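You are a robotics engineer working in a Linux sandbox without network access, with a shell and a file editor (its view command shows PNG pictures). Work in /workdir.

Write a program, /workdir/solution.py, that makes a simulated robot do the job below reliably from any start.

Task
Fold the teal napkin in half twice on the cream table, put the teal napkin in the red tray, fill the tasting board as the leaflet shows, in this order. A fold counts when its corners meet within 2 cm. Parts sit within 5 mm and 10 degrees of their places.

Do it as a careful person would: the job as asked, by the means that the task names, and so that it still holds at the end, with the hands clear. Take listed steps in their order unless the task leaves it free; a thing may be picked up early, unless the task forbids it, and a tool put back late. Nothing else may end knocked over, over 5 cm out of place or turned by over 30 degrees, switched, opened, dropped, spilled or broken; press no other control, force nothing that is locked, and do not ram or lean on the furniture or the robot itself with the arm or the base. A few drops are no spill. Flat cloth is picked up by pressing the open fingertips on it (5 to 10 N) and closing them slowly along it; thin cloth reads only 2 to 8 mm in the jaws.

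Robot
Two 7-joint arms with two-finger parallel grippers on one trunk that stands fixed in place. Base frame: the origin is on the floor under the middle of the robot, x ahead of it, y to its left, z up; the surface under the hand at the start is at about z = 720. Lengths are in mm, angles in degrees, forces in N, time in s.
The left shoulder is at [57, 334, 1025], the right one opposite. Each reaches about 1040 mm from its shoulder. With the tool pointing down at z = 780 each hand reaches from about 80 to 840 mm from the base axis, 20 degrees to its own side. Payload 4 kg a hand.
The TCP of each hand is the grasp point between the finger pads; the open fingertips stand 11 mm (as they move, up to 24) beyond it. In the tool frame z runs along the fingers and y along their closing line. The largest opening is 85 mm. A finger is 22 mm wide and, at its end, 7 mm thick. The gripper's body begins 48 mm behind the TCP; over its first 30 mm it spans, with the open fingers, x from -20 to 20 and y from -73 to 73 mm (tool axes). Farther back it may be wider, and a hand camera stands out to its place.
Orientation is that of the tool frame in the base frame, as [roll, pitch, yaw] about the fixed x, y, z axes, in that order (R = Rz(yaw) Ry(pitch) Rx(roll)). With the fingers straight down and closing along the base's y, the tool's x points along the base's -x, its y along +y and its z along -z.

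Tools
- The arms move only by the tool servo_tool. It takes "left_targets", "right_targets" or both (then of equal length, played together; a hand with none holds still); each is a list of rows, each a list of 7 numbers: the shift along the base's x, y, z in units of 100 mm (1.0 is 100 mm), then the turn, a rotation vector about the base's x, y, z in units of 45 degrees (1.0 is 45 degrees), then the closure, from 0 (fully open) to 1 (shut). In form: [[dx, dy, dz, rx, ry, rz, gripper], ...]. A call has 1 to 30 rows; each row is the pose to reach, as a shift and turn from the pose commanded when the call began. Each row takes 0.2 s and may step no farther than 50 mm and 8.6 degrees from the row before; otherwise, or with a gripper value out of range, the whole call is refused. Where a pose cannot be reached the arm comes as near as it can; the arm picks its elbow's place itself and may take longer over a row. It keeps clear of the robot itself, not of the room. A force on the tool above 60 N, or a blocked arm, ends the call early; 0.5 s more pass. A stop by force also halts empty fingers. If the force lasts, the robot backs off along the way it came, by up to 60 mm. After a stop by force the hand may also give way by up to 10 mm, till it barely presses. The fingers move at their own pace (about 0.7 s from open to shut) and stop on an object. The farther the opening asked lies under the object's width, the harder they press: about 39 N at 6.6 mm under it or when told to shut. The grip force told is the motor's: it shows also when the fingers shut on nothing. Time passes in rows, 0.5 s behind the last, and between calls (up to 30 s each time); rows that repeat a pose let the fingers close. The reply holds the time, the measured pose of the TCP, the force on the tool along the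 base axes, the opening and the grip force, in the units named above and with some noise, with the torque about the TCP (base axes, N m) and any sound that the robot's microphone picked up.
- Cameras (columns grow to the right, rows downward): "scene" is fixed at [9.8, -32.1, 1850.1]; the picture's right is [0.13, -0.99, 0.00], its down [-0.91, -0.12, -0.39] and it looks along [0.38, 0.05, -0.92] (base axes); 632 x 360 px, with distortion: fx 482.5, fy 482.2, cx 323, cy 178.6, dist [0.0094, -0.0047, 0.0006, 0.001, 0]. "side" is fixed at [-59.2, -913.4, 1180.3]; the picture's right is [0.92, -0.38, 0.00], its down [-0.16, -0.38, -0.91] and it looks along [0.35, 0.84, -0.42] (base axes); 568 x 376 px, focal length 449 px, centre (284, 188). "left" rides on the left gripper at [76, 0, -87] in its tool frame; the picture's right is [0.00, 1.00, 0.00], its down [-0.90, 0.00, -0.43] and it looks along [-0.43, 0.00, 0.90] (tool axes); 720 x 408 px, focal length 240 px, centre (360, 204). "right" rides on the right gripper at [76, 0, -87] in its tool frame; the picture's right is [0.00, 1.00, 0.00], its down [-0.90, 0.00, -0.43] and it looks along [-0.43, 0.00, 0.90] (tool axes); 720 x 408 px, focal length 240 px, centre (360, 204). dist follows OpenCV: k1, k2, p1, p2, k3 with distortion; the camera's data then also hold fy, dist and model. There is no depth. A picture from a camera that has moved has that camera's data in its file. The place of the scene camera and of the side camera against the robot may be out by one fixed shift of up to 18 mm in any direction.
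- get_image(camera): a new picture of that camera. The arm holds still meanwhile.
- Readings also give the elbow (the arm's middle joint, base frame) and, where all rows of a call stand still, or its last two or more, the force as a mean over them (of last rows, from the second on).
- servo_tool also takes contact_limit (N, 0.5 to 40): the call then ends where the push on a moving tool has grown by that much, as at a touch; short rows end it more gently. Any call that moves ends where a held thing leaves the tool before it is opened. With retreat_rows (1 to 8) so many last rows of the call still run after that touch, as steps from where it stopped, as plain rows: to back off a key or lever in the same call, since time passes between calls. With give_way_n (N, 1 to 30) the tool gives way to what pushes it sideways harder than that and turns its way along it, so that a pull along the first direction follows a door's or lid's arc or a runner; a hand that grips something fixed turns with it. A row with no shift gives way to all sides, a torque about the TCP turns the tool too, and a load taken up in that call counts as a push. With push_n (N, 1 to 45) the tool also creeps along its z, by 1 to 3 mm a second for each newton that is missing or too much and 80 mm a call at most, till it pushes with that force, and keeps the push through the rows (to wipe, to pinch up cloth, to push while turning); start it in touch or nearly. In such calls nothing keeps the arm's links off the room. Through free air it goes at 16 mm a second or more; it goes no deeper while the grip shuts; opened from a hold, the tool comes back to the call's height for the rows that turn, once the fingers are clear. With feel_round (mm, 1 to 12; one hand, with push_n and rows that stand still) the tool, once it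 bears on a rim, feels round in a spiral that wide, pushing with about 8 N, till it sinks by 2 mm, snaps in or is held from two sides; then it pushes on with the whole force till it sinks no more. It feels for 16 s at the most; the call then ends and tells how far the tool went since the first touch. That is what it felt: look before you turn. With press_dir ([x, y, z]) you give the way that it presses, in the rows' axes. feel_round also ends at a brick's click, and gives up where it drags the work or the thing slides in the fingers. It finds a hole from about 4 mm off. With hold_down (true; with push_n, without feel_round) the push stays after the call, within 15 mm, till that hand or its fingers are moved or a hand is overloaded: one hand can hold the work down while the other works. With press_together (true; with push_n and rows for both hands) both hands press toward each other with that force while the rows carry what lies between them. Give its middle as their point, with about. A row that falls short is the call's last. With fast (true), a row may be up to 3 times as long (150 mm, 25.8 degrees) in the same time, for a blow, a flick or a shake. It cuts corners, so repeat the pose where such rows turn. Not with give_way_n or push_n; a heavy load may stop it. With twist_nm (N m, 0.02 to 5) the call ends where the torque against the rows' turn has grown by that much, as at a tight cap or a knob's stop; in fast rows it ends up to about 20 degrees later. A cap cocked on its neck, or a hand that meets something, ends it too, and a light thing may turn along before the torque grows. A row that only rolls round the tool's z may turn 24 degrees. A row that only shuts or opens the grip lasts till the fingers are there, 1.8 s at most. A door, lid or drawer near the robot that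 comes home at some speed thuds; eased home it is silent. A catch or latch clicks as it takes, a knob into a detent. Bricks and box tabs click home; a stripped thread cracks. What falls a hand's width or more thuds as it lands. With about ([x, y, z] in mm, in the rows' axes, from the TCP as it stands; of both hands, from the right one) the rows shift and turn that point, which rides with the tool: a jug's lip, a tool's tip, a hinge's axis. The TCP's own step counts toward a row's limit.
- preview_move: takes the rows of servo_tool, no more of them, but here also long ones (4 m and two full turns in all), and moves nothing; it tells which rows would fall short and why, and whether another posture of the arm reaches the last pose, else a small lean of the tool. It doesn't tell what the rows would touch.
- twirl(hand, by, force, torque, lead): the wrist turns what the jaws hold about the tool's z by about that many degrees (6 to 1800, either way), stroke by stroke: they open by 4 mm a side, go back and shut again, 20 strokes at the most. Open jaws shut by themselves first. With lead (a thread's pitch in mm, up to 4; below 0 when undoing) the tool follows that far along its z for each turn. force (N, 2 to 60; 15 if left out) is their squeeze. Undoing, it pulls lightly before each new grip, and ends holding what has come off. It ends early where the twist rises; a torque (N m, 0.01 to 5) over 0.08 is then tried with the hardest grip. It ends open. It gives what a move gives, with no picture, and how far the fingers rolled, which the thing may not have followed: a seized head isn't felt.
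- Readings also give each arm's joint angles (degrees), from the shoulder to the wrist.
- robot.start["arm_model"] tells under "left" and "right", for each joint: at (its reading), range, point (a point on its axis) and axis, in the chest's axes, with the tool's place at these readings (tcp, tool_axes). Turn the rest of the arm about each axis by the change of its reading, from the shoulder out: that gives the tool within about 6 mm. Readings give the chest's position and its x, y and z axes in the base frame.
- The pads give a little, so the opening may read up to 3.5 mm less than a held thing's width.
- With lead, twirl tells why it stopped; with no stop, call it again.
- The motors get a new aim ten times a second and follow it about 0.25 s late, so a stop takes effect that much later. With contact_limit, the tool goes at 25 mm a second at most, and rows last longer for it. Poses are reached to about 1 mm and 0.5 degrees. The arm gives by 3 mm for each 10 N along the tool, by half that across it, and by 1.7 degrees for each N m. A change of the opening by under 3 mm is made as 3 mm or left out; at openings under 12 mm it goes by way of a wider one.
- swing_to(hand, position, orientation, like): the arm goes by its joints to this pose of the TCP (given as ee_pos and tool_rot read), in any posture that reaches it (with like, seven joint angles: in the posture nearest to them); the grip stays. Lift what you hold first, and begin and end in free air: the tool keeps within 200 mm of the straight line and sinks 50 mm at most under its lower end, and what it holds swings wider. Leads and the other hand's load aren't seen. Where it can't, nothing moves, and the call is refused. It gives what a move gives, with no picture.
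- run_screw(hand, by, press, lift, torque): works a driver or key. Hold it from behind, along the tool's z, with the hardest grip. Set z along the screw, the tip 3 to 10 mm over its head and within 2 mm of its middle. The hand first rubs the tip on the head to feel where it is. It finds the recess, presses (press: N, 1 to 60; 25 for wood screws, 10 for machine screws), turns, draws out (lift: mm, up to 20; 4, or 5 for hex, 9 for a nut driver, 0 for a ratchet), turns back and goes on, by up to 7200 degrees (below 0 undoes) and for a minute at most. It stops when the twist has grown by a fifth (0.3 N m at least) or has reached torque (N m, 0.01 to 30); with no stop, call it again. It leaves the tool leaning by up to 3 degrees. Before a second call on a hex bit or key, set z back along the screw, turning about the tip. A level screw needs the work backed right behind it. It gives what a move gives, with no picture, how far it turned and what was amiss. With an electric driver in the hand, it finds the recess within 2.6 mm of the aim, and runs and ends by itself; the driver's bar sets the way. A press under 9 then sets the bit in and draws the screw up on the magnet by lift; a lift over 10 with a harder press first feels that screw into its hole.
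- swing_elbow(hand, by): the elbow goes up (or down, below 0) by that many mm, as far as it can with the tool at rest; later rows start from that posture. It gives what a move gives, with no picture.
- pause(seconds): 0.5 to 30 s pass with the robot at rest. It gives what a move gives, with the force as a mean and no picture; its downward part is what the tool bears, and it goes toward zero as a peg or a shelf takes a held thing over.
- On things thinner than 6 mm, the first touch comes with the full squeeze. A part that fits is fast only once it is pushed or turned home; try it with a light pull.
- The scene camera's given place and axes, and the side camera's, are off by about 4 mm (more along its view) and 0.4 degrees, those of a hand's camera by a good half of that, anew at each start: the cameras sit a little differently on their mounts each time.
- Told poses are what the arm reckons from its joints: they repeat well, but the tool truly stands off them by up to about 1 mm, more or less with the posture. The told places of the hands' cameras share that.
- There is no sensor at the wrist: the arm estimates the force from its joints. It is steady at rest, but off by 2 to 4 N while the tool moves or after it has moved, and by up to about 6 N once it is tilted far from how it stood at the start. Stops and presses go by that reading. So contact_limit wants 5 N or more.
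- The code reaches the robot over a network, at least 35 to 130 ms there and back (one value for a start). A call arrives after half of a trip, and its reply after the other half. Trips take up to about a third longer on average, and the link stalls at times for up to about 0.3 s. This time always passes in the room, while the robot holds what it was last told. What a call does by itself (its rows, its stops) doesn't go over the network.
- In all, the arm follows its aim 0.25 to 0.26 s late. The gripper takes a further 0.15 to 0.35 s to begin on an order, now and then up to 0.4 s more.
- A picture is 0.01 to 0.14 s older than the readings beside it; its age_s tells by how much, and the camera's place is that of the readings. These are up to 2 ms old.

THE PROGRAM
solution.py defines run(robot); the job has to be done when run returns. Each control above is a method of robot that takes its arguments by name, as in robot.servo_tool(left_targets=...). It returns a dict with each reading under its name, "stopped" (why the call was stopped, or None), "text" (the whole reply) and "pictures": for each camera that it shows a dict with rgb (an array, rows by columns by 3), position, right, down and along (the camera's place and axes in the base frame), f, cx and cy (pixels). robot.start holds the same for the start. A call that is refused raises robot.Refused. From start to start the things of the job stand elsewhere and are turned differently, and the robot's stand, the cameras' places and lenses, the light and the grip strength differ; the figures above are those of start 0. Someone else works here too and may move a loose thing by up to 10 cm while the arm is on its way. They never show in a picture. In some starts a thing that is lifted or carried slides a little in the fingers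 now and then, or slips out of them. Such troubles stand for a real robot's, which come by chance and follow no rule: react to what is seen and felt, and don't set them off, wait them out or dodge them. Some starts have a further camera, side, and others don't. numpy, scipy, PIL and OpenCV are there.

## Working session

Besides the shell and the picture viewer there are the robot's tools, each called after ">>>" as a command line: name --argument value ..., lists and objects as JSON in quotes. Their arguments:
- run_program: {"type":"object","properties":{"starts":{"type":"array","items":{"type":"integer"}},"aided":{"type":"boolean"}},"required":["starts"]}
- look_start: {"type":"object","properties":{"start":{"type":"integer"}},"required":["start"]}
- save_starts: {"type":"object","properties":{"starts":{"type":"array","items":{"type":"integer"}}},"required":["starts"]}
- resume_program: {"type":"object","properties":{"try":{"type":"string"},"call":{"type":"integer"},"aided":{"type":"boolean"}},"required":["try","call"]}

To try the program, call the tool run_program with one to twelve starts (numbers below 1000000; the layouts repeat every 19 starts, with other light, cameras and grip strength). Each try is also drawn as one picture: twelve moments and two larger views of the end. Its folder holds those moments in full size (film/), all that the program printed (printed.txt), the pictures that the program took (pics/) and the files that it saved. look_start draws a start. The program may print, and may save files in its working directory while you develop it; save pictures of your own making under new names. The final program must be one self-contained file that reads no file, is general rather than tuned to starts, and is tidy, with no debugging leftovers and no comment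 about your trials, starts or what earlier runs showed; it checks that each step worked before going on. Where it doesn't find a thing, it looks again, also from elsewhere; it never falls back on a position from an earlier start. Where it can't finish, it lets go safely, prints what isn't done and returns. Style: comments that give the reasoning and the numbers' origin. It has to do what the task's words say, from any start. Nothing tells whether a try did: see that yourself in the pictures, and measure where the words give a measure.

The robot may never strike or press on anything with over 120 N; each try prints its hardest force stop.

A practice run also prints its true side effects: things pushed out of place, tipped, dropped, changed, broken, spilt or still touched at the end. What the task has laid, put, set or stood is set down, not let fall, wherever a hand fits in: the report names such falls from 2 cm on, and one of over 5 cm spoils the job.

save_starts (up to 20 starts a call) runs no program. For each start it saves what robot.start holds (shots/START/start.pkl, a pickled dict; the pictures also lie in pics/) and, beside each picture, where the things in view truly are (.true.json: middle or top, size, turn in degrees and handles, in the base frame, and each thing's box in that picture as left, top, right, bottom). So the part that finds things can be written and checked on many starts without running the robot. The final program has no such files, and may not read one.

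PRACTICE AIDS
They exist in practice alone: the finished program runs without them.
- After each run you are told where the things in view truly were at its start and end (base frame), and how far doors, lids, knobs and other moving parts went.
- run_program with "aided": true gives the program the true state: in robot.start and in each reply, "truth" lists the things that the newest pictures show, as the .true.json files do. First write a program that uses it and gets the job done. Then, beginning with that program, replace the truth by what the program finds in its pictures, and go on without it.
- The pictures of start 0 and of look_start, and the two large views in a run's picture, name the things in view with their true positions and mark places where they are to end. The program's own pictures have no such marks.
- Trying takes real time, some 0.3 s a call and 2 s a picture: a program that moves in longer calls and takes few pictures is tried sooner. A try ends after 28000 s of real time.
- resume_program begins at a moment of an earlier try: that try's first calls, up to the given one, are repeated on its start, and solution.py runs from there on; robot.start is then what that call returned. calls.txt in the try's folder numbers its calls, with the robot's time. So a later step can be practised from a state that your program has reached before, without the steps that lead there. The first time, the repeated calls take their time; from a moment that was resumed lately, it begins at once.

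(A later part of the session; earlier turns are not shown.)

>>> run_program --starts '[3874,3875,3876,3877,3878,3879,3880,3881,3882,3883,3884,3885]' --aided false

```text
start 3874: the program ran to its end; ended at 1048 s after 423 calls; force stops 0; side effects: none; picture: runs/078_start3874/film.png
truly, at the start (base frame, mm): teal napkin middle [605.0, -165.0, 740.0], its own corners [[636.0, -47.0, 721.0], [671.0, -148.0, 721.0], [661.0, -232.0, 721.0], [495.0, -160.0, 722.0]], 23% lying open; cream table top [655.0, -150.0, 720.0], turned -90.0 degrees; red tray top [627.0, -420.0, 724.0], turned -102.0 degrees; vanilla taster middle [593.0, 199.0, 750.0], turned -117.0 degrees; wafer roll middle [690.0, 302.0, 762.0], turned -86.0 degrees; gelato spoon middle [698.0, 182.0, 771.0], turned -86.0 degrees; strawberry taster middle [601.0, 10.0, 750.0], turned 69.0 degrees; wafer roll middle [693.0, 262.0, 762.0], turned -86.0 degrees; gelato spoon middle [701.0, 142.0, 771.0], turned -86.0 degrees; chocolate taster middle [604.0, 341.0, 750.0], turned -65.0 degrees; wafer roll middle [695.0, 222.0, 762.0], turned -86.0 degrees; gelato spoon middle [704.0, 102.0, 771.0], turned -86.0 degrees; table number middle [707.0, 62.0, 771.0], turned -86.0 degrees; tasting board middle [480.0, 175.0, 730.0], turned -90.0 degrees; garnish rack middle [698.0, 182.0, 734.0], turned -86.0 degrees; red tray middle [627.0, -420.0, 730.0], turned -102.0 degrees
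truly, at the end (base frame, mm): teal napkin middle [532.0, -165.0, 722.0], its own corners [[681.0, -315.0, 729.0], [382.0, -320.0, 721.0], [385.0, -12.0, 726.0], [685.0, -24.0, 721.0]], 94% lying open; cream table top [655.0, -150.0, 720.0], turned -90.0 degrees; red tray top [569.0, -569.0, 724.0], turned -101.0 degrees; vanilla taster middle [593.0, 199.0, 750.0], turned -117.0 degrees; wafer roll middle [690.0, 302.0, 762.0], turned -86.0 degrees; gelato spoon middle [698.0, 182.0, 771.0], turned -86.0 degrees; strawberry taster middle [610.0, 114.0, 750.0], turned 28.0 degrees; wafer roll middle [693.0, 262.0, 762.0], turned -86.0 degrees; gelato spoon middle [701.0, 142.0, 771.0], turned -86.0 degrees; chocolate taster middle [604.0, 341.0, 750.0], turned -65.0 degrees; wafer roll middle [695.0, 222.0, 762.0], turned -86.0 degrees; gelato spoon middle [704.0, 102.0, 771.0], turned -86.0 degrees; table number middle [707.0, 62.0, 771.0], turned -86.0 degrees; tasting board middle [480.0, 175.0, 730.0], turned -90.0 degrees; red tray middle [569.0, -569.0, 730.0], turned -101.0 degrees

start 3875: the program ran to its end; ended at 1083 s after 441 calls; force stops 0; side effects: none; picture: runs/078_start3875/film.png
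truly, at the start (base frame, mm): teal napkin middle [452.0, -35.0, 738.0], its own corners [[484.0, 67.0, 721.0], [494.0, -45.0, 721.0], [479.0, -130.0, 721.0], [398.0, -30.0, 721.0]], 23% lying open; cream table top [555.0, -50.0, 720.0], turned -90.0 degrees; red tray top [596.0, -350.0, 724.0], turned -66.0 degrees; vanilla taster middle [418.0, 81.0, 750.0], turned 39.0 degrees; wafer roll middle [587.0, 377.0, 762.0], turned -90.0 degrees; gelato spoon middle [586.0, 257.0, 771.0], turned -90.0 degrees; strawberry taster middle [518.0, 446.0, 750.0], turned 93.0 degrees; wafer roll middle [586.0, 337.0, 762.0], turned -90.0 degrees; gelato spoon middle [585.0, 217.0, 771.0], turned -90.0 degrees; chocolate taster middle [504.0, 366.0, 750.0], turned 1.0 degrees; wafer roll middle [586.0, 297.0, 762.0], turned -90.0 degrees; gelato spoon middle [585.0, 177.0, 771.0], turned -90.0 degrees; table number middle [585.0, 137.0, 771.0], turned -90.0 degrees; garnish rack middle [586.0, 257.0, 734.0], turned -90.0 degrees; tasting board middle [380.0, 275.0, 730.0], turned -90.0 degrees; tasting leaflet middle [744.0, 374.0, 853.0], turned -90.0 degrees
truly, at the end (base frame, mm): teal napkin middle [464.0, -165.0, 723.0], its own corners [[621.0, -15.0, 728.0], [611.0, -306.0, 724.0], [317.0, -328.0, 721.0], [314.0, -14.0, 728.0]], 93% lying open; cream table top [555.0, -50.0, 720.0], turned -90.0 degrees; red tray top [567.0, -539.0, 724.0], turned -66.0 degrees; vanilla taster middle [418.0, 81.0, 750.0], turned 39.0 degrees; wafer roll middle [587.0, 377.0, 762.0], turned -90.0 degrees; gelato spoon middle [586.0, 257.0, 771.0], turned -90.0 degrees; strawberry taster middle [518.0, 446.0, 750.0], turned 93.0 degrees; wafer roll middle [586.0, 337.0, 762.0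], turned -90.0 degrees; gelato spoon middle [585.0, 217.0, 771.0], turned -90.0 degrees; chocolate taster middle [504.0, 366.0, 750.0], turned 1.0 degrees; wafer roll middle [586.0, 297.0, 762.0], turned -90.0 degrees; gelato spoon middle [585.0, 177.0, 771.0], turned -90.0 degrees; table number middle [585.0, 137.0, 771.0], turned -90.0 degrees; tasting board middle [380.0, 275.0, 730.0], turned -90.0 degrees; red tray middle [567.0, -539.0, 730.0], turned -66.0 degrees; garnish rack middle [586.0, 257.0, 734.0], turned -90.0 degrees

start 3876: the program ran to its end; ended at 795 s after 379 calls; force stops 0; side effects: none; picture: runs/078_start3876/film.png
truly, at the start (base frame, mm): teal napkin middle [493.0, -136.0, 740.0], its own corners [[496.0, -26.0, 721.0], [550.0, -143.0, 739.0], [552.0, -195.0, 721.0], [437.0, -163.0, 721.0]], 21% lying open; cream table top [505.0, -100.0, 720.0], turned -90.0 degrees; red tray top [384.0, -403.0, 724.0], turned -84.0 degrees; vanilla taster middle [428.0, 224.0, 750.0], turned 161.0 degrees; wafer roll middle [557.0, 356.0, 762.0], turned -95.0 degrees; gelato spoon middle [547.0, 237.0, 771.0], turned -95.0 degrees; strawberry taster middle [460.0, 82.0, 750.0], turned -44.0 degrees; wafer roll middle [554.0, 317.0, 762.0], turned -95.0 degrees; gelato spoon middle [543.0, 197.0, 771.0], turned -95.0 degrees; chocolate taster middle [466.0, 393.0, 750.0], turned 99.0 degrees; wafer roll middle [550.0, 277.0, 762.0], turned -95.0 degrees; gelato spoon middle [540.0, 157.0, 771.0], turned -95.0 degrees; table number middle [536.0, 117.0, 771.0], turned -95.0 degrees; tasting leaflet middle [699.0, 310.0, 853.0], turned -90.0 degrees; garnish rack middle [547.0, 237.0, 734.0], turned -95.0 degrees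; tasting board middle [330.0, 225.0, 730.0], turned -90.0 degrees
truly, at the end (base frame, mm): teal napkin middle [381.0, -400.0, 727.0], its own corners [[440.0, -306.0, 725.0], [441.0, -324.0, 730.0], [444.0, -320.0, 730.0], [443.0, -313.0, 730.0]], 27% lying open; cream table top [505.0, -100.0, 720.0], turned -90.0 degrees; red tray top [385.0, -403.0, 724.0], turned -84.0 degrees; vanilla taster middle [324.0, 313.0, 756.0], turned -148.0 degrees; wafer roll middle [322.0, 152.0, 797.0], turned -90.0 degrees; gelato spoon middle [361.0, 118.0, 770.0], turned -90.0 degrees; strawberry taster middle [323.0, 232.0, 756.0], turned -63.0 degrees; wafer roll middle [323.0, 233.0, 797.0], turned -89.0 degrees; gelato spoon middle [361.0, 198.0, 770.0], turned -90.0 degrees; chocolate taster middle [323.0, 152.0, 756.0], turned 96.0 degrees; wafer roll middle [324.0, 313.0, 797.0], turned -89.0 degrees; gelato spoon middle [361.0, 278.0, 770.0], turned -90.0 degrees; table number middle [362.0, 332.0, 770.0], turned -91.0 degrees; red tray middle [385.0, -403.0, 730.0], turned -84.0 degrees; tasting board middle [331.0, 225.0, 730.0], turned -90.0 degrees; garnish rack middle [547.0, 237.0, 734.0], turned -95.0 degrees
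The job is done.

start 3877: the program ran to its end; ended at 1184 s after 610 calls; force stops 0; side effects: none; picture: runs/078_start3877/film.png
truly, at the start (base frame, mm): teal napkin middle [507.0, -193.0, 739.0], its own corners [[541.0, -91.0, 721.0], [561.0, -199.0, 721.0], [555.0, -270.0, 724.0], [454.0, -186.0, 720.0]], 20% lying open; cream table top [655.0, -150.0, 720.0], turned -90.0 degrees; red tray top [736.0, -493.0, 724.0], turned -129.0 degrees; vanilla taster middle [578.0, 171.0, 750.0], turned 170.0 degrees; wafer roll middle [680.0, 295.0, 762.0], turned -90.0 degrees; gelato spoon middle [680.0, 175.0, 771.0], turned -90.0 degrees; strawberry taster middle [688.0, -39.0, 750.0], turned -178.0 degrees; wafer roll middle [680.0, 255.0, 762.0], turned -90.0 degrees; gelato spoon middle [680.0, 135.0, 771.0], turned -90.0 degrees; chocolate taster middle [565.0, -16.0, 750.0], turned -111.0 degrees; wafer roll middle [680.0, 215.0, 762.0], turned -90.0 degrees; gelato spoon middle [680.0, 95.0, 771.0], turned -90.0 degrees; table number middle [680.0, 55.0, 771.0], turned -90.0 degrees; red tray middle [736.0, -493.0, 730.0], turned -129.0 degrees
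truly, at the end (base frame, mm): teal napkin middle [727.0, -492.0, 727.0], its own corners [[705.0, -393.0, 727.0], [705.0, -389.0, 725.0], [699.0, -393.0, 725.0], [704.0, -398.0, 737.0]], 26% lying open; cream table top [655.0, -150.0, 720.0], turned -90.0 degrees; red tray top [738.0, -492.0, 724.0], turned -129.0 degrees; vanilla taster middle [472.0, 262.0, 756.0], turned -143.0 degrees; wafer roll middle [472.0, 102.0, 797.0], turned 77.0 degrees; gelato spoon middle [510.0, 70.0, 770.0], turned -91.0 degrees; strawberry taster middle [472.0, 182.0, 756.0], turned -162.0 degrees; wafer roll middle [471.0, 182.0, 797.0], turned 56.0 degrees; gelato spoon middle [511.0, 149.0, 770.0], turned -91.0 degrees; chocolate taster middle [472.0, 103.0, 756.0], turned -155.0 degrees; wafer roll middle [471.0, 262.0, 797.0], turned -91.0 degrees; gelato spoon middle [510.0, 228.0, 770.0], turned -91.0 degrees; table number middle [510.0, 283.0, 770.0], turned -89.0 degrees; tasting board middle [480.0, 175.0, 730.0], turned -90.0 degrees
The job is done.

start 3878: the program ran to its end; ended at 1053 s after 428 calls; force stops 0; side effects: none; picture: runs/078_start3878/film.png
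truly, at the start (base frame, mm): teal napkin middle [542.0, -59.0, 744.0], its own corners [[565.0, 52.0, 721.0], [595.0, -68.0, 721.0], [599.0, -140.0, 721.0], [452.0, -46.0, 721.0]], 22% lying open; cream table top [655.0, -50.0, 720.0], turned -90.0 degrees; red tray top [677.0, -361.0, 724.0], turned -80.0 degrees; vanilla taster middle [579.0, 274.0, 750.0], turned -81.0 degrees; wafer roll middle [697.0, 405.0, 762.0], turned -91.0 degrees; gelato spoon middle [695.0, 285.0, 771.0], turned -91.0 degrees; strawberry taster middle [594.0, 84.0, 750.0], turned -123.0 degrees; wafer roll middle [697.0, 365.0, 762.0], turned -91.0 degrees; gelato spoon middle [694.0, 245.0, 771.0], turned -91.0 degrees; chocolate taster middle [579.0, 384.0, 750.0], turned -68.0 degrees; wafer roll middle [696.0, 325.0, 762.0], turned -91.0 degrees; gelato spoon middle [693.0, 205.0, 771.0], turned -91.0 degrees; table number middle [693.0, 165.0, 771.0], turned -91.0 degrees; tasting board middle [480.0, 275.0, 730.0], turned -90.0 degrees; garnish rack middle [695.0, 285.0, 734.0], turned -91.0 degrees; tasting leaflet middle [843.0, 370.0, 853.0], turned -91.0 degrees
truly, at the end (base frame, mm): teal napkin middle [533.0, -74.0, 722.0], its own corners [[390.0, -179.0, 721.0], [676.0, -214.0, 734.0], [683.0, 79.0, 725.0], [378.0, 72.0, 721.0]], 89% lying open; cream table top [655.0, -50.0, 720.0], turned -90.0 degrees; red tray top [570.0, -461.0, 724.0], turned -80.0 degrees; vanilla taster middle [579.0, 274.0, 750.0], turned -81.0 degrees; wafer roll middle [697.0, 405.0, 762.0], turned -91.0 degrees; gelato spoon middle [695.0, 285.0, 771.0], turned -91.0 degrees; strawberry taster middle [620.0, 464.0, 750.0], turned -124.0 degrees; wafer roll middle [697.0, 365.0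, 762.0], turned -91.0 degrees; gelato spoon middle [694.0, 245.0, 771.0], turned -91.0 degrees; chocolate taster middle [579.0, 384.0, 750.0], turned -68.0 degrees; wafer roll middle [696.0, 325.0, 762.0], turned -91.0 degrees; gelato spoon middle [693.0, 205.0, 771.0], turned -91.0 degrees; table number middle [693.0, 165.0, 771.0], turned -91.0 degrees; tasting board middle [480.0, 275.0, 730.0], turned -90.0 degrees; red tray middle [570.0, -461.0, 730.0], turned -80.0 degrees

start 3879: the program ran to its end; ended at 1029 s after 421 calls; force stops 0; side effects: none; picture: runs/078_start3879/film.png
truly, at the start (base frame, mm): teal napkin middle [469.0, -175.0, 739.0], its own corners [[497.0, -67.0, 723.0], [520.0, -173.0, 721.0], [522.0, -272.0, 721.0], [367.0, -143.0, 721.0]], 25% lying open; cream table top [505.0, -100.0, 720.0], turned -90.0 degrees; red tray top [440.0, -415.0, 724.0], turned -104.0 degrees; vanilla taster middle [439.0, 100.0, 750.0], turned -82.0 degrees; wafer roll middle [549.0, 326.0, 762.0], turned -88.0 degrees; gelato spoon middle [553.0, 206.0, 771.0], turned -88.0 degrees; strawberry taster middle [582.0, -15.0, 750.0], turned -145.0 degrees; wafer roll middle [551.0, 286.0, 762.0], turned -88.0 degrees; gelato spoon middle [554.0, 166.0, 771.0], turned -88.0 degrees; chocolate taster middle [407.0, 409.0, 750.0], turned -86.0 degrees; wafer roll middle [552.0, 246.0, 762.0], turned -88.0 degrees; gelato spoon middle [556.0, 126.0, 771.0], turned -88.0 degrees; table number middle [557.0, 86.0, 771.0], turned -88.0 degrees; tasting leaflet middle [699.0, 294.0, 853.0], turned -91.0 degrees; garnish rack middle [553.0, 206.0, 734.0], turned -88.0 degrees; tasting board middle [330.0, 225.0, 730.0], turned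 -90.0 degrees
truly, at the end (base frame, mm): teal napkin middle [465.0, -171.0, 721.0], its own corners [[324.0, -337.0, 727.0], [628.0, -315.0, 721.0], [611.0, -14.0, 721.0], [300.0, -23.0, 721.0]], 98% lying open; cream table top [505.0, -100.0, 720.0], turned -90.0 degrees; red tray top [443.0, -557.0, 724.0], turned -104.0 degrees; vanilla taster middle [439.0, 100.0, 750.0], turned -82.0 degrees; wafer roll middle [549.0, 326.0, 762.0], turned -88.0 degrees; gelato spoon middle [553.0, 206.0, 771.0], turned -88.0 degrees; strawberry taster middle [460.0, 183.0, 750.0], turned 180.0 degrees; wafer roll middle [551.0, 286.0, 762.0], turned -88.0 degrees; gelato spoon middle [554.0, 166.0, 771.0], turned -88.0 degrees; chocolate taster middle [407.0, 409.0, 750.0], turned -86.0 degrees; wafer roll middle [552.0, 246.0, 762.0], turned -88.0 degrees; gelato spoon middle [556.0, 126.0, 771.0], turned -88.0 degrees; table number middle [557.0, 86.0, 771.0], turned -88.0 degrees; tasting board middle [330.0, 225.0, 730.0], turned -90.0 degrees; red tray middle [443.0, -557.0, 730.0], turned -104.0 degrees; garnish rack middle [553.0, 206.0, 734.0], turned -88.0 degrees

start 3880: the program ran to its end; ended at 979 s after 453 calls; force stops 0; side effects: none; picture: runs/078_start3880/film.png
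truly, at the start (base frame, mm): teal napkin middle [445.0, -61.0, 741.0], its own corners [[471.0, 35.0, 724.0], [496.0, -65.0, 721.0], [480.0, -162.0, 721.0], [361.0, -45.0, 721.0]], 24% lying open; cream table top [555.0, 0.0, 720.0], turned -90.0 degrees; red tray top [434.0, -348.0, 724.0], turned -116.0 degrees; vanilla taster middle [483.0, 348.0, 750.0], turned -89.0 degrees; wafer roll middle [597.0, 360.0, 762.0], turned -88.0 degrees; gelato spoon middle [601.0, 240.0, 771.0], turned -88.0 degrees; strawberry taster middle [472.0, 147.0, 750.0], turned 139.0 degrees; wafer roll middle [598.0, 320.0, 762.0], turned -88.0 degrees; gelato spoon middle [602.0, 200.0, 771.0], turned -88.0 degrees; chocolate taster middle [569.0, 456.0, 750.0], turned -1.0 degrees; wafer roll middle [599.0, 280.0, 762.0], turned -88.0 degrees; gelato spoon middle [603.0, 160.0, 771.0], turned -88.0 degrees; table number middle [605.0, 120.0, 771.0], turned -88.0 degrees; tasting board middle [380.0, 325.0, 730.0], turned -90.0 degrees; tasting leaflet middle [749.0, 410.0, 853.0], turned -90.0 degrees; garnish rack middle [601.0, 240.0, 734.0], turned -88.0 degrees
truly, at the end (base frame, mm): teal napkin middle [421.0, -338.0, 728.0], its own corners [[366.0, -246.0, 725.0], [378.0, -255.0, 734.0], [384.0, -244.0, 731.0], [376.0, -237.0, 727.0]], 28% lying open; cream table top [555.0, 0.0, 720.0], turned -90.0 degrees; red tray top [430.0, -346.0, 724.0], turned -116.0 degrees; vanilla taster middle [372.0, 413.0, 756.0], turned -127.0 degrees; wafer roll middle [371.0, 253.0, 797.0], turned -90.0 degrees; gelato spoon middle [411.0, 219.0, 770.0], turned -90.0 degrees; strawberry taster middle [372.0, 333.0, 756.0], turned 143.0 degrees; wafer roll middle [371.0, 333.0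, 797.0], turned -88.0 degrees; gelato spoon middle [410.0, 300.0, 770.0], turned -90.0 degrees; chocolate taster middle [372.0, 253.0, 756.0], turned 2.0 degrees; wafer roll middle [373.0, 414.0, 797.0], turned -89.0 degrees; gelato spoon middle [406.0, 378.0, 770.0], turned -90.0 degrees; table number middle [410.0, 434.0, 770.0], turned -90.0 degrees; tasting board middle [380.0, 325.0, 730.0], turned -90.0 degrees; red tray middle [430.0, -346.0, 730.0], turned -116.0 degrees; garnish rack middle [600.0, 241.0, 734.0], turned -88.0 degrees
The job is done.

start 3881: the program ran to its end; ended at 1000 s after 490 calls; force stops 0; side effects: none; picture: runs/078_start3881/film.png
truly, at the start (base frame, mm): teal napkin middle [542.0, -125.0, 739.0], its own corners [[556.0, -10.0, 721.0], [589.0, -93.0, 721.0], [606.0, -191.0, 728.0], [436.0, -125.0, 723.0]], 23% lying open; cream table top [555.0, -50.0, 720.0], turned -90.0 degrees; red tray top [421.0, -356.0, 724.0], turned -77.0 degrees; vanilla taster middle [495.0, 397.0, 750.0], turned 45.0 degrees; wafer roll middle [604.0, 402.0, 762.0], turned -94.0 degrees; gelato spoon middle [595.0, 282.0, 771.0], turned -94.0 degrees; strawberry taster middle [423.0, 85.0, 750.0], turned -46.0 degrees; wafer roll middle [601.0, 362.0, 762.0], turned -94.0 degrees; gelato spoon middle [593.0, 242.0, 771.0], turned -94.0 degrees; chocolate taster middle [507.0, 251.0, 750.0], turned -51.0 degrees; wafer roll middle [598.0, 322.0, 762.0], turned -94.0 degrees; gelato spoon middle [590.0, 202.0, 771.0], turned -94.0 degrees; table number middle [587.0, 162.0, 771.0], turned -94.0 degrees; garnish rack middle [595.0, 282.0, 734.0], turned -94.0 degrees; tasting board middle [380.0, 275.0, 730.0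], turned -90.0 degrees; tasting leaflet middle [749.0, 360.0, 853.0], turned -90.0 degrees
truly, at the end (base frame, mm): teal napkin middle [417.0, -344.0, 727.0], its own corners [[457.0, -245.0, 725.0], [463.0, -253.0, 734.0], [466.0, -258.0, 732.0], [469.0, -250.0, 730.0]], 27% lying open; cream table top [555.0, -50.0, 720.0], turned -90.0 degrees; red tray top [421.0, -353.0, 724.0], turned -76.0 degrees; vanilla taster middle [372.0, 363.0, 756.0], turned 13.0 degrees; wafer roll middle [372.0, 203.0, 797.0], turned -88.0 degrees; gelato spoon middle [410.0, 168.0, 770.0], turned -90.0 degrees; strawberry taster middle [372.0, 283.0, 756.0], turned -42.0 degrees; wafer roll middle [371.0, 283.0, 797.0], turned -89.0 degrees; gelato spoon middle [409.0, 245.0, 770.0], turned -90.0 degrees; chocolate taster middle [372.0, 203.0, 756.0], turned -43.0 degrees; wafer roll middle [371.0, 364.0, 797.0], turned -91.0 degrees; gelato spoon middle [409.0, 329.0, 770.0], turned -90.0 degrees; table number middle [410.0, 383.0, 770.0], turned -90.0 degrees; tasting board middle [380.0, 275.0, 730.0], turned -90.0 degrees; red tray middle [421.0, -353.0, 730.0], turned -76.0 degrees; garnish rack middle [595.0, 282.0, 734.0], turned -94.0 degrees
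The job is done.

start 3882: the program ran to its end; ended at 861 s after 432 calls; force stops 0; side effects: none; picture: runs/078_start3882/film.png
truly, at the start (base frame, mm): teal napkin middle [512.0, -33.0, 739.0], its own corners [[510.0, 83.0, 721.0], [570.0, -5.0, 721.0], [580.0, -88.0, 737.0], [467.0, -85.0, 721.0]], 23% lying open; cream table top [555.0, 0.0, 720.0], turned -90.0 degrees; red tray top [622.0, -353.0, 724.0], turned -94.0 degrees; vanilla taster middle [476.0, 358.0, 750.0], turned 22.0 degrees; wafer roll middle [582.0, 487.0, 762.0], turned -84.0 degrees; gelato spoon middle [595.0, 368.0, 771.0], turned -84.0 degrees; strawberry taster middle [643.0, 97.0, 750.0], turned -72.0 degrees; wafer roll middle [586.0, 447.0, 762.0], turned -84.0 degrees; gelato spoon middle [599.0, 328.0, 771.0], turned -84.0 degrees; chocolate taster middle [529.0, 142.0, 750.0], turned -161.0 degrees; wafer roll middle [590.0, 408.0, 762.0], turned -84.0 degrees; gelato spoon middle [603.0, 288.0, 771.0], turned -84.0 degrees; table number middle [608.0, 248.0, 771.0], turned -84.0 degrees; garnish rack middle [595.0, 368.0, 734.0], turned -84.0 degrees; tasting leaflet middle [748.0, 409.0, 853.0], turned -90.0 degrees; tasting board middle [380.0, 325.0, 730.0], turned -90.0 degrees
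truly, at the end (base frame, mm): teal napkin middle [628.0, -347.0, 727.0], its own corners [[557.0, -271.0, 725.0], [562.0, -272.0, 730.0], [562.0, -265.0, 730.0], [554.0, -269.0, 729.0]], 27% lying open; cream table top [555.0, 0.0, 720.0], turned -90.0 degrees; red tray top [627.0, -353.0, 724.0], turned -95.0 degrees; vanilla taster middle [373.0, 413.0, 756.0], turned 63.0 degrees; wafer roll middle [372.0, 253.0, 797.0], turned -91.0 degrees; gelato spoon middle [410.0, 219.0, 770.0], turned -90.0 degrees; strawberry taster middle [373.0, 333.0, 756.0], turned -70.0 degrees; wafer roll middle [372.0, 333.0, 797.0], turned -90.0 degrees; gelato spoon middle [410.0, 299.0, 770.0], turned -90.0 degrees; chocolate taster middle [373.0, 253.0, 756.0], turned 165.0 degrees; wafer roll middle [372.0, 413.0, 797.0], turned -85.0 degrees; gelato spoon middle [407.0, 377.0, 770.0], turned -90.0 degrees; table number middle [411.0, 433.0, 770.0], turned -90.0 degrees; tasting board middle [381.0, 325.0, 730.0], turned -90.0 degrees; garnish rack middle [597.0, 369.0, 734.0], turned -84.0 degrees; red tray middle [627.0, -353.0, 730.0], turned -95.0 degrees
The job is done.

start 3883: the program ran to its end; ended at 1034 s after 498 calls; force stops 0; side effects: none; picture: runs/078_start3883/film.png
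truly, at the start (base frame, mm): teal napkin middle [458.0, -115.0, 739.0], its own corners [[509.0, -18.0, 721.0], [508.0, -132.0, 721.0], [484.0, -206.0, 722.0], [391.0, -106.0, 721.0]], 20% lying open; cream table top [555.0, -50.0, 720.0], turned -90.0 degrees; red tray top [553.0, -381.0, 724.0], turned -125.0 degrees; vanilla taster middle [553.0, 89.0, 750.0], turned -26.0 degrees; wafer roll middle [587.0, 403.0, 762.0], turned -92.0 degrees; gelato spoon middle [583.0, 283.0, 771.0], turned -92.0 degrees; strawberry taster middle [484.0, 229.0, 750.0], turned 124.0 degrees; wafer roll middle [586.0, 363.0, 762.0], turned -92.0 degrees; gelato spoon middle [582.0, 243.0, 771.0], turned -92.0 degrees; chocolate taster middle [479.0, 314.0, 750.0], turned 39.0 degrees; wafer roll middle [584.0, 323.0, 762.0], turned -92.0 degrees; gelato spoon middle [580.0, 203.0, 771.0], turned -92.0 degrees; table number middle [579.0, 163.0, 771.0], turned -92.0 degrees; garnish rack middle [583.0, 283.0, 734.0], turned -92.0 degrees; tasting leaflet middle [729.0, 333.0, 853.0], turned -89.0 degrees; tasting board middle [380.0, 275.0, 730.0], turned -90.0 degrees
truly, at the end (base frame, mm): teal napkin middle [541.0, -378.0, 727.0], its own corners [[509.0, -277.0, 725.0], [516.0, -285.0, 730.0], [515.0, -276.0, 731.0], [516.0, -275.0, 731.0]], 27% lying open; cream table top [555.0, -50.0, 720.0], turned -90.0 degrees; red tray top [552.0, -381.0, 724.0], turned -125.0 degrees; vanilla taster middle [371.0, 363.0, 756.0], turned -64.0 degrees; wafer roll middle [372.0, 203.0, 797.0], turned -87.0 degrees; gelato spoon middle [407.0, 170.0, 770.0], turned -90.0 degrees; strawberry taster middle [372.0, 283.0, 756.0], turned 129.0 degrees; wafer roll middle [372.0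, 282.0, 797.0], turned -85.0 degrees; gelato spoon middle [410.0, 249.0, 770.0], turned -90.0 degrees; chocolate taster middle [372.0, 203.0, 756.0], turned 39.0 degrees; wafer roll middle [371.0, 363.0, 797.0], turned -88.0 degrees; gelato spoon middle [409.0, 326.0, 770.0], turned -90.0 degrees; table number middle [409.0, 383.0, 770.0], turned -90.0 degrees; tasting board middle [380.0, 275.0, 730.0], turned -90.0 degrees; red tray middle [552.0, -381.0, 730.0], turned -125.0 degrees; garnish rack middle [582.0, 283.0, 734.0], turned -92.0 degrees
The job is done.

start 3884: the program ran to its end; ended at 1030 s after 501 calls; force stops 0; side effects: tf wafer1 broken; picture: runs/078_start3884/film.png
truly, at the start (base frame, mm): teal napkin middle [394.0, -148.0, 742.0], its own corners [[457.0, -63.0, 721.0], [450.0, -171.0, 724.0], [417.0, -238.0, 721.0], [328.0, -117.0, 721.0]], 23% lying open; cream table top [505.0, -100.0, 720.0], turned -90.0 degrees; red tray top [481.0, -381.0, 724.0], turned -81.0 degrees; vanilla taster middle [403.0, 419.0, 750.0], turned -80.0 degrees; wafer roll middle [536.0, 368.0, 762.0], turned -92.0 degrees; gelato spoon middle [533.0, 248.0, 771.0], turned -92.0 degrees; strawberry taster middle [500.0, 51.0, 750.0], turned -150.0 degrees; wafer roll middle [535.0, 328.0, 762.0], turned -92.0 degrees; gelato spoon middle [531.0, 208.0, 771.0], turned -92.0 degrees; chocolate taster middle [425.0, 99.0, 750.0], turned 90.0 degrees; wafer roll middle [534.0, 288.0, 762.0], turned -92.0 degrees; gelato spoon middle [530.0, 168.0, 771.0], turned -92.0 degrees; table number middle [529.0, 128.0, 771.0], turned -92.0 degrees; tasting leaflet middle [683.0, 290.0, 853.0], turned -89.0 degrees; garnish rack middle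 [533.0, 248.0, 734.0], turned -92.0 degrees; red tray middle [481.0, -381.0, 730.0], turned -81.0 degrees
truly, at the end (base frame, mm): teal napkin middle [472.0, -375.0, 726.0], its own corners [[525.0, -283.0, 729.0], [527.0, -282.0, 726.0], [519.0, -281.0, 725.0], [519.0, -289.0, 736.0]], 26% lying open; cream table top [505.0, -100.0, 720.0], turned -90.0 degrees; red tray top [481.0, -382.0, 724.0], turned -80.0 degrees; vanilla taster middle [322.0, 312.0, 756.0], turned -119.0 degrees; wafer roll middle [322.0, 152.0, 797.0], turned -92.0 degrees; gelato spoon middle [360.0, 118.0, 770.0], turned -91.0 degrees; strawberry taster middle [322.0, 232.0, 756.0], turned -149.0 degrees; wafer roll middle [321.0, 232.0, 797.0], turned 100.0 degrees; gelato spoon middle [360.0, 198.0, 770.0], turned -92.0 degrees; chocolate taster middle [322.0, 152.0, 756.0], turned 86.0 degrees; wafer roll middle [322.0, 312.0, 797.0], turned -81.0 degrees; gelato spoon middle [357.0, 279.0, 770.0], turned -92.0 degrees; table number middle [360.0, 332.0, 770.0], turned -90.0 degrees; tasting board middle [330.0, 224.0, 730.0], turned -90.0 degrees; red tray middle [481.0, -382.0, 730.0], turned -80.0 degrees; garnish rack middle [531.0, 248.0, 734.0], turned -92.0 degrees
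The job is done.

start 3885: the program ran to its end; ended at 870 s after 427 calls; force stops 0; side effects: none; picture: runs/078_start3885/film.png
truly, at the start (base frame, mm): teal napkin middle [564.0, -63.0, 738.0], its own corners [[582.0, 50.0, 721.0], [622.0, -64.0, 721.0], [626.0, -127.0, 726.0], [488.0, -85.0, 721.0]], 24% lying open; cream table top [655.0, 0.0, 720.0], turned -90.0 degrees; red tray top [573.0, -335.0, 724.0], turned -121.0 degrees; vanilla taster middle [674.0, 479.0, 750.0], turned 94.0 degrees; wafer roll middle [686.0, 402.0, 762.0], turned -85.0 degrees; gelato spoon middle [696.0, 282.0, 771.0], turned -85.0 degrees; strawberry taster middle [552.0, 82.0, 750.0], turned -87.0 degrees; wafer roll middle [689.0, 362.0, 762.0], turned -85.0 degrees; gelato spoon middle [699.0, 243.0, 771.0], turned -85.0 degrees; chocolate taster middle [575.0, 420.0, 750.0], turned -98.0 degrees; wafer roll middle [693.0, 322.0, 762.0], turned -85.0 degrees; gelato spoon middle [702.0, 203.0, 771.0], turned -85.0 degrees; table number middle [706.0, 163.0, 771.0], turned -85.0 degrees; tasting board middle [480.0, 325.0, 730.0], turned -90.0 degrees; garnish rack middle [696.0, 282.0, 734.0], turned -85.0 degrees; red tray middle [573.0, -335.0, 730.0], turned -121.0 degrees
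truly, at the end (base frame, mm): teal napkin middle [577.0, -327.0, 727.0], its own corners [[555.0, -221.0, 725.0], [566.0, -233.0, 729.0], [568.0, -224.0, 729.0], [560.0, -221.0, 732.0]], 27% lying open; cream table top [655.0, 0.0, 720.0], turned -90.0 degrees; red tray top [571.0, -334.0, 724.0], turned -122.0 degrees; vanilla taster middle [480.0, 414.0, 756.0], turned -3.0 degrees; wafer roll middle [473.0, 254.0, 797.0], turned -98.0 degrees; gelato spoon middle [510.0, 218.0, 770.0], turned -91.0 degrees; strawberry taster middle [477.0, 334.0, 756.0], turned -91.0 degrees; wafer roll middle [477.0, 333.0, 797.0], turned -102.0 degrees; gelato spoon middle [514.0, 298.0, 770.0], turned -92.0 degrees; chocolate taster middle [474.0, 254.0, 756.0], turned -98.0 degrees; wafer roll middle [480.0, 414.0, 797.0], turned -101.0 degrees; gelato spoon middle [517.0, 378.0, 770.0], turned -91.0 degrees; table number middle [519.0, 428.0, 770.0], turned -84.0 degrees; tasting board middle [485.0, 325.0, 730.0], turned -92.0 degrees; red tray middle [571.0, -334.0, 730.0], turned -122.0 degrees
The job is done.
```

```bash
cd /workdir; for k in $(seq 3874 3885); do echo == $k; grep -E "SETBACK|CHECK|^FLAT|DONE (fold|putting the nap|filling)|GIVEUP|LIMIT|DBGERR|STOP|TEXT|UNWIND" runs/078_start$k/log.txt | cut -c1-170; done
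```

```text
== 3874
FLAT 286.0 15:37:02
  CHECK first [311.3 158.3]
  CHECK second [160.3 160.6] fill 0.955 notch 22.1
SETBACK the corners of the second fold do not meet
SETBACK the first grip was not on one corner alone
SETBACK the first grip was not on one corner alone
SETBACK no second corner shows
LIMIT
== 3875
FLAT 251.8 15:36:29
  CHECK first [316.6 158. ]
  CHECK second [160.4 166.8] fill 0.949 notch 18.3
SETBACK the corners of the second fold do not meet
SETBACK the first grip was not on one corner alone
SETBACK the first grip was not on one corner alone
SETBACK the first grip was not on one corner alone
SETBACK the first grip was not on one corner alone
LIMIT
== 3876
FLAT 245.5 15:36:13
  CHECK first [312.8 155.4]
  CHECK second [158.  157.2] fill 0.968 notch 6.7
DONE folding the napkin 487.1 15:43:17
DONE putting the napkin in the tray 547.3 15:47:10
DONE filling the board 791.9 15:52:47
== 3877
STOP servo_tool stopped in row 5 (left hand): the held thing left the tool; the commanded pose is now the measured one
SETBACK stopped in row 5 (left hand): the held thing left the tool; the commanded pose is now the measured one
FLAT 444.9 15:42:36
  CHECK first [316.3 161.7]
  CHECK second [162.7 160.5] fill 0.968 notch 4.8
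DONE folding the napkin 651.8 15:52:02
DONE putting the napkin in the tray 699.3 15:54:30
STOP servo_tool stopped in row 11 (left hand): the held thing left the tool; the commanded pose is now the measured one
TEXT 834.6 ['heard: thud[[290.0, 140.0, 1322.0], [67.0, -339.0, 1445.0]]']
SETBACK stopped in row 11 (left hand): the held thing left the tool; the commanded pose is now the measured one
STOP servo_tool stopped in row 12 (left hand): the held thing left the tool; the commanded pose is now the measured one
TEXT 945.3 ['heard: thud[[331.0, 287.0, 1344.0], [67.0, -339.0, 1445.0]]']
SETBACK stopped in row 12 (left hand): the held thing left the tool; the commanded pose is now the measured one
STOP servo_tool stopped in row 12 (left hand): the held thing left the tool; the commanded pose is now the measured one
TEXT 1004.7 ['heard: thud[[356.0, 282.0, 1320.0], [67.0, -339.0, 1445.0]]']
SETBACK stopped in row 12 (left hand): the held thing left the tool; the commanded pose is now the measured one
DONE filling the board 1181.2 16:03:16
== 3878
FLAT 290.9 15:37:11
  CHECK first [322.8 159.1]
SETBACK the fingers do not get all layers of the napkin
SETBACK the first grip was not on one corner alone
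LIMIT
== 3879
SETBACK the first grip was not on one corner alone
SETBACK the first grip was not on one corner alone
FLAT 480.6 15:43:42
  CHECK first [318.4 158.7]
  CHECK second [161.8 167.3] fill 0.952 notch 19.2
SETBACK the corners of the second fold do not meet
SETBACK the first grip was not on one corner alone
LIMIT
== 3880
FLAT 450.9 15:44:22
  CHECK first [311.2 155.4]
  CHECK second [159.2 159.5] fill 0.966 notch 19.4
DONE folding the napkin 700.6 15:56:04
DONE putting the napkin in the tray 745.4 15:58:43
DONE filling the board 976.7 16:02:22
== 3881
FLAT 460.6 15:43:27
  CHECK first [320.2 158.9]
  CHECK second [163.6 164.4] fill 0.971 notch 16.4
DONE folding the napkin 711.3 15:54:20
DONE putting the napkin in the tray 763.1 15:56:59
DONE filling the board 997.4 16:01:18
== 3882
FLAT 305.3 15:37:24
  CHECK first [321.1 160.5]
  CHECK second [164.1 163.3] fill 0.974 notch 9.8
DONE folding the napkin 569.4 15:47:14
DONE putting the napkin in the tray 628.5 15:50:20
DONE filling the board 858.4 15:56:19
== 3883
SETBACK the first grip was not on one corner alone
SETBACK the first grip was not on one corner alone
SETBACK the first grip was not on one corner alone
SETBACK the first grip was not on one corner alone
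FLAT 519.4 15:51:00
  CHECK first [314.2 157. ]
  CHECK second [159.8 156.9] fill 0.975 notch 2.9
DONE folding the napkin 752.9 16:00:06
DONE putting the napkin in the tray 798.9 16:01:30
DONE filling the board 1031.7 16:05:10
== 3884
FLAT 353.4 15:41:06
  CHECK first [313.  155.5]
  CHECK second [160.6 156.7] fill 0.977 notch 2.9
DONE folding the napkin 638.3 15:51:55
DONE putting the napkin in the tray 692.5 15:54:32
STOP servo_tool stopped in row 7 (left hand): the held thing left the tool; the commanded pose is now the measured one
SETBACK stopped in row 7 (left hand): the held thing left the tool; the commanded pose is now the measured one
DONE filling the board 1026.7 16:01:01
== 3885
FLAT 262.3 15:37:01
  CHECK first [313.1 155.5]
  CHECK second [158.6 155.5] fill 0.975 notch 3.8
DONE folding the napkin 500.4 15:44:34
DONE putting the napkin in the tray 546.7 15:47:32
SETBACK the vanilla was not where it had been
SETBACK the hole for the wafer is not to be seen
DONE filling the board 866.7 15:55:37
```

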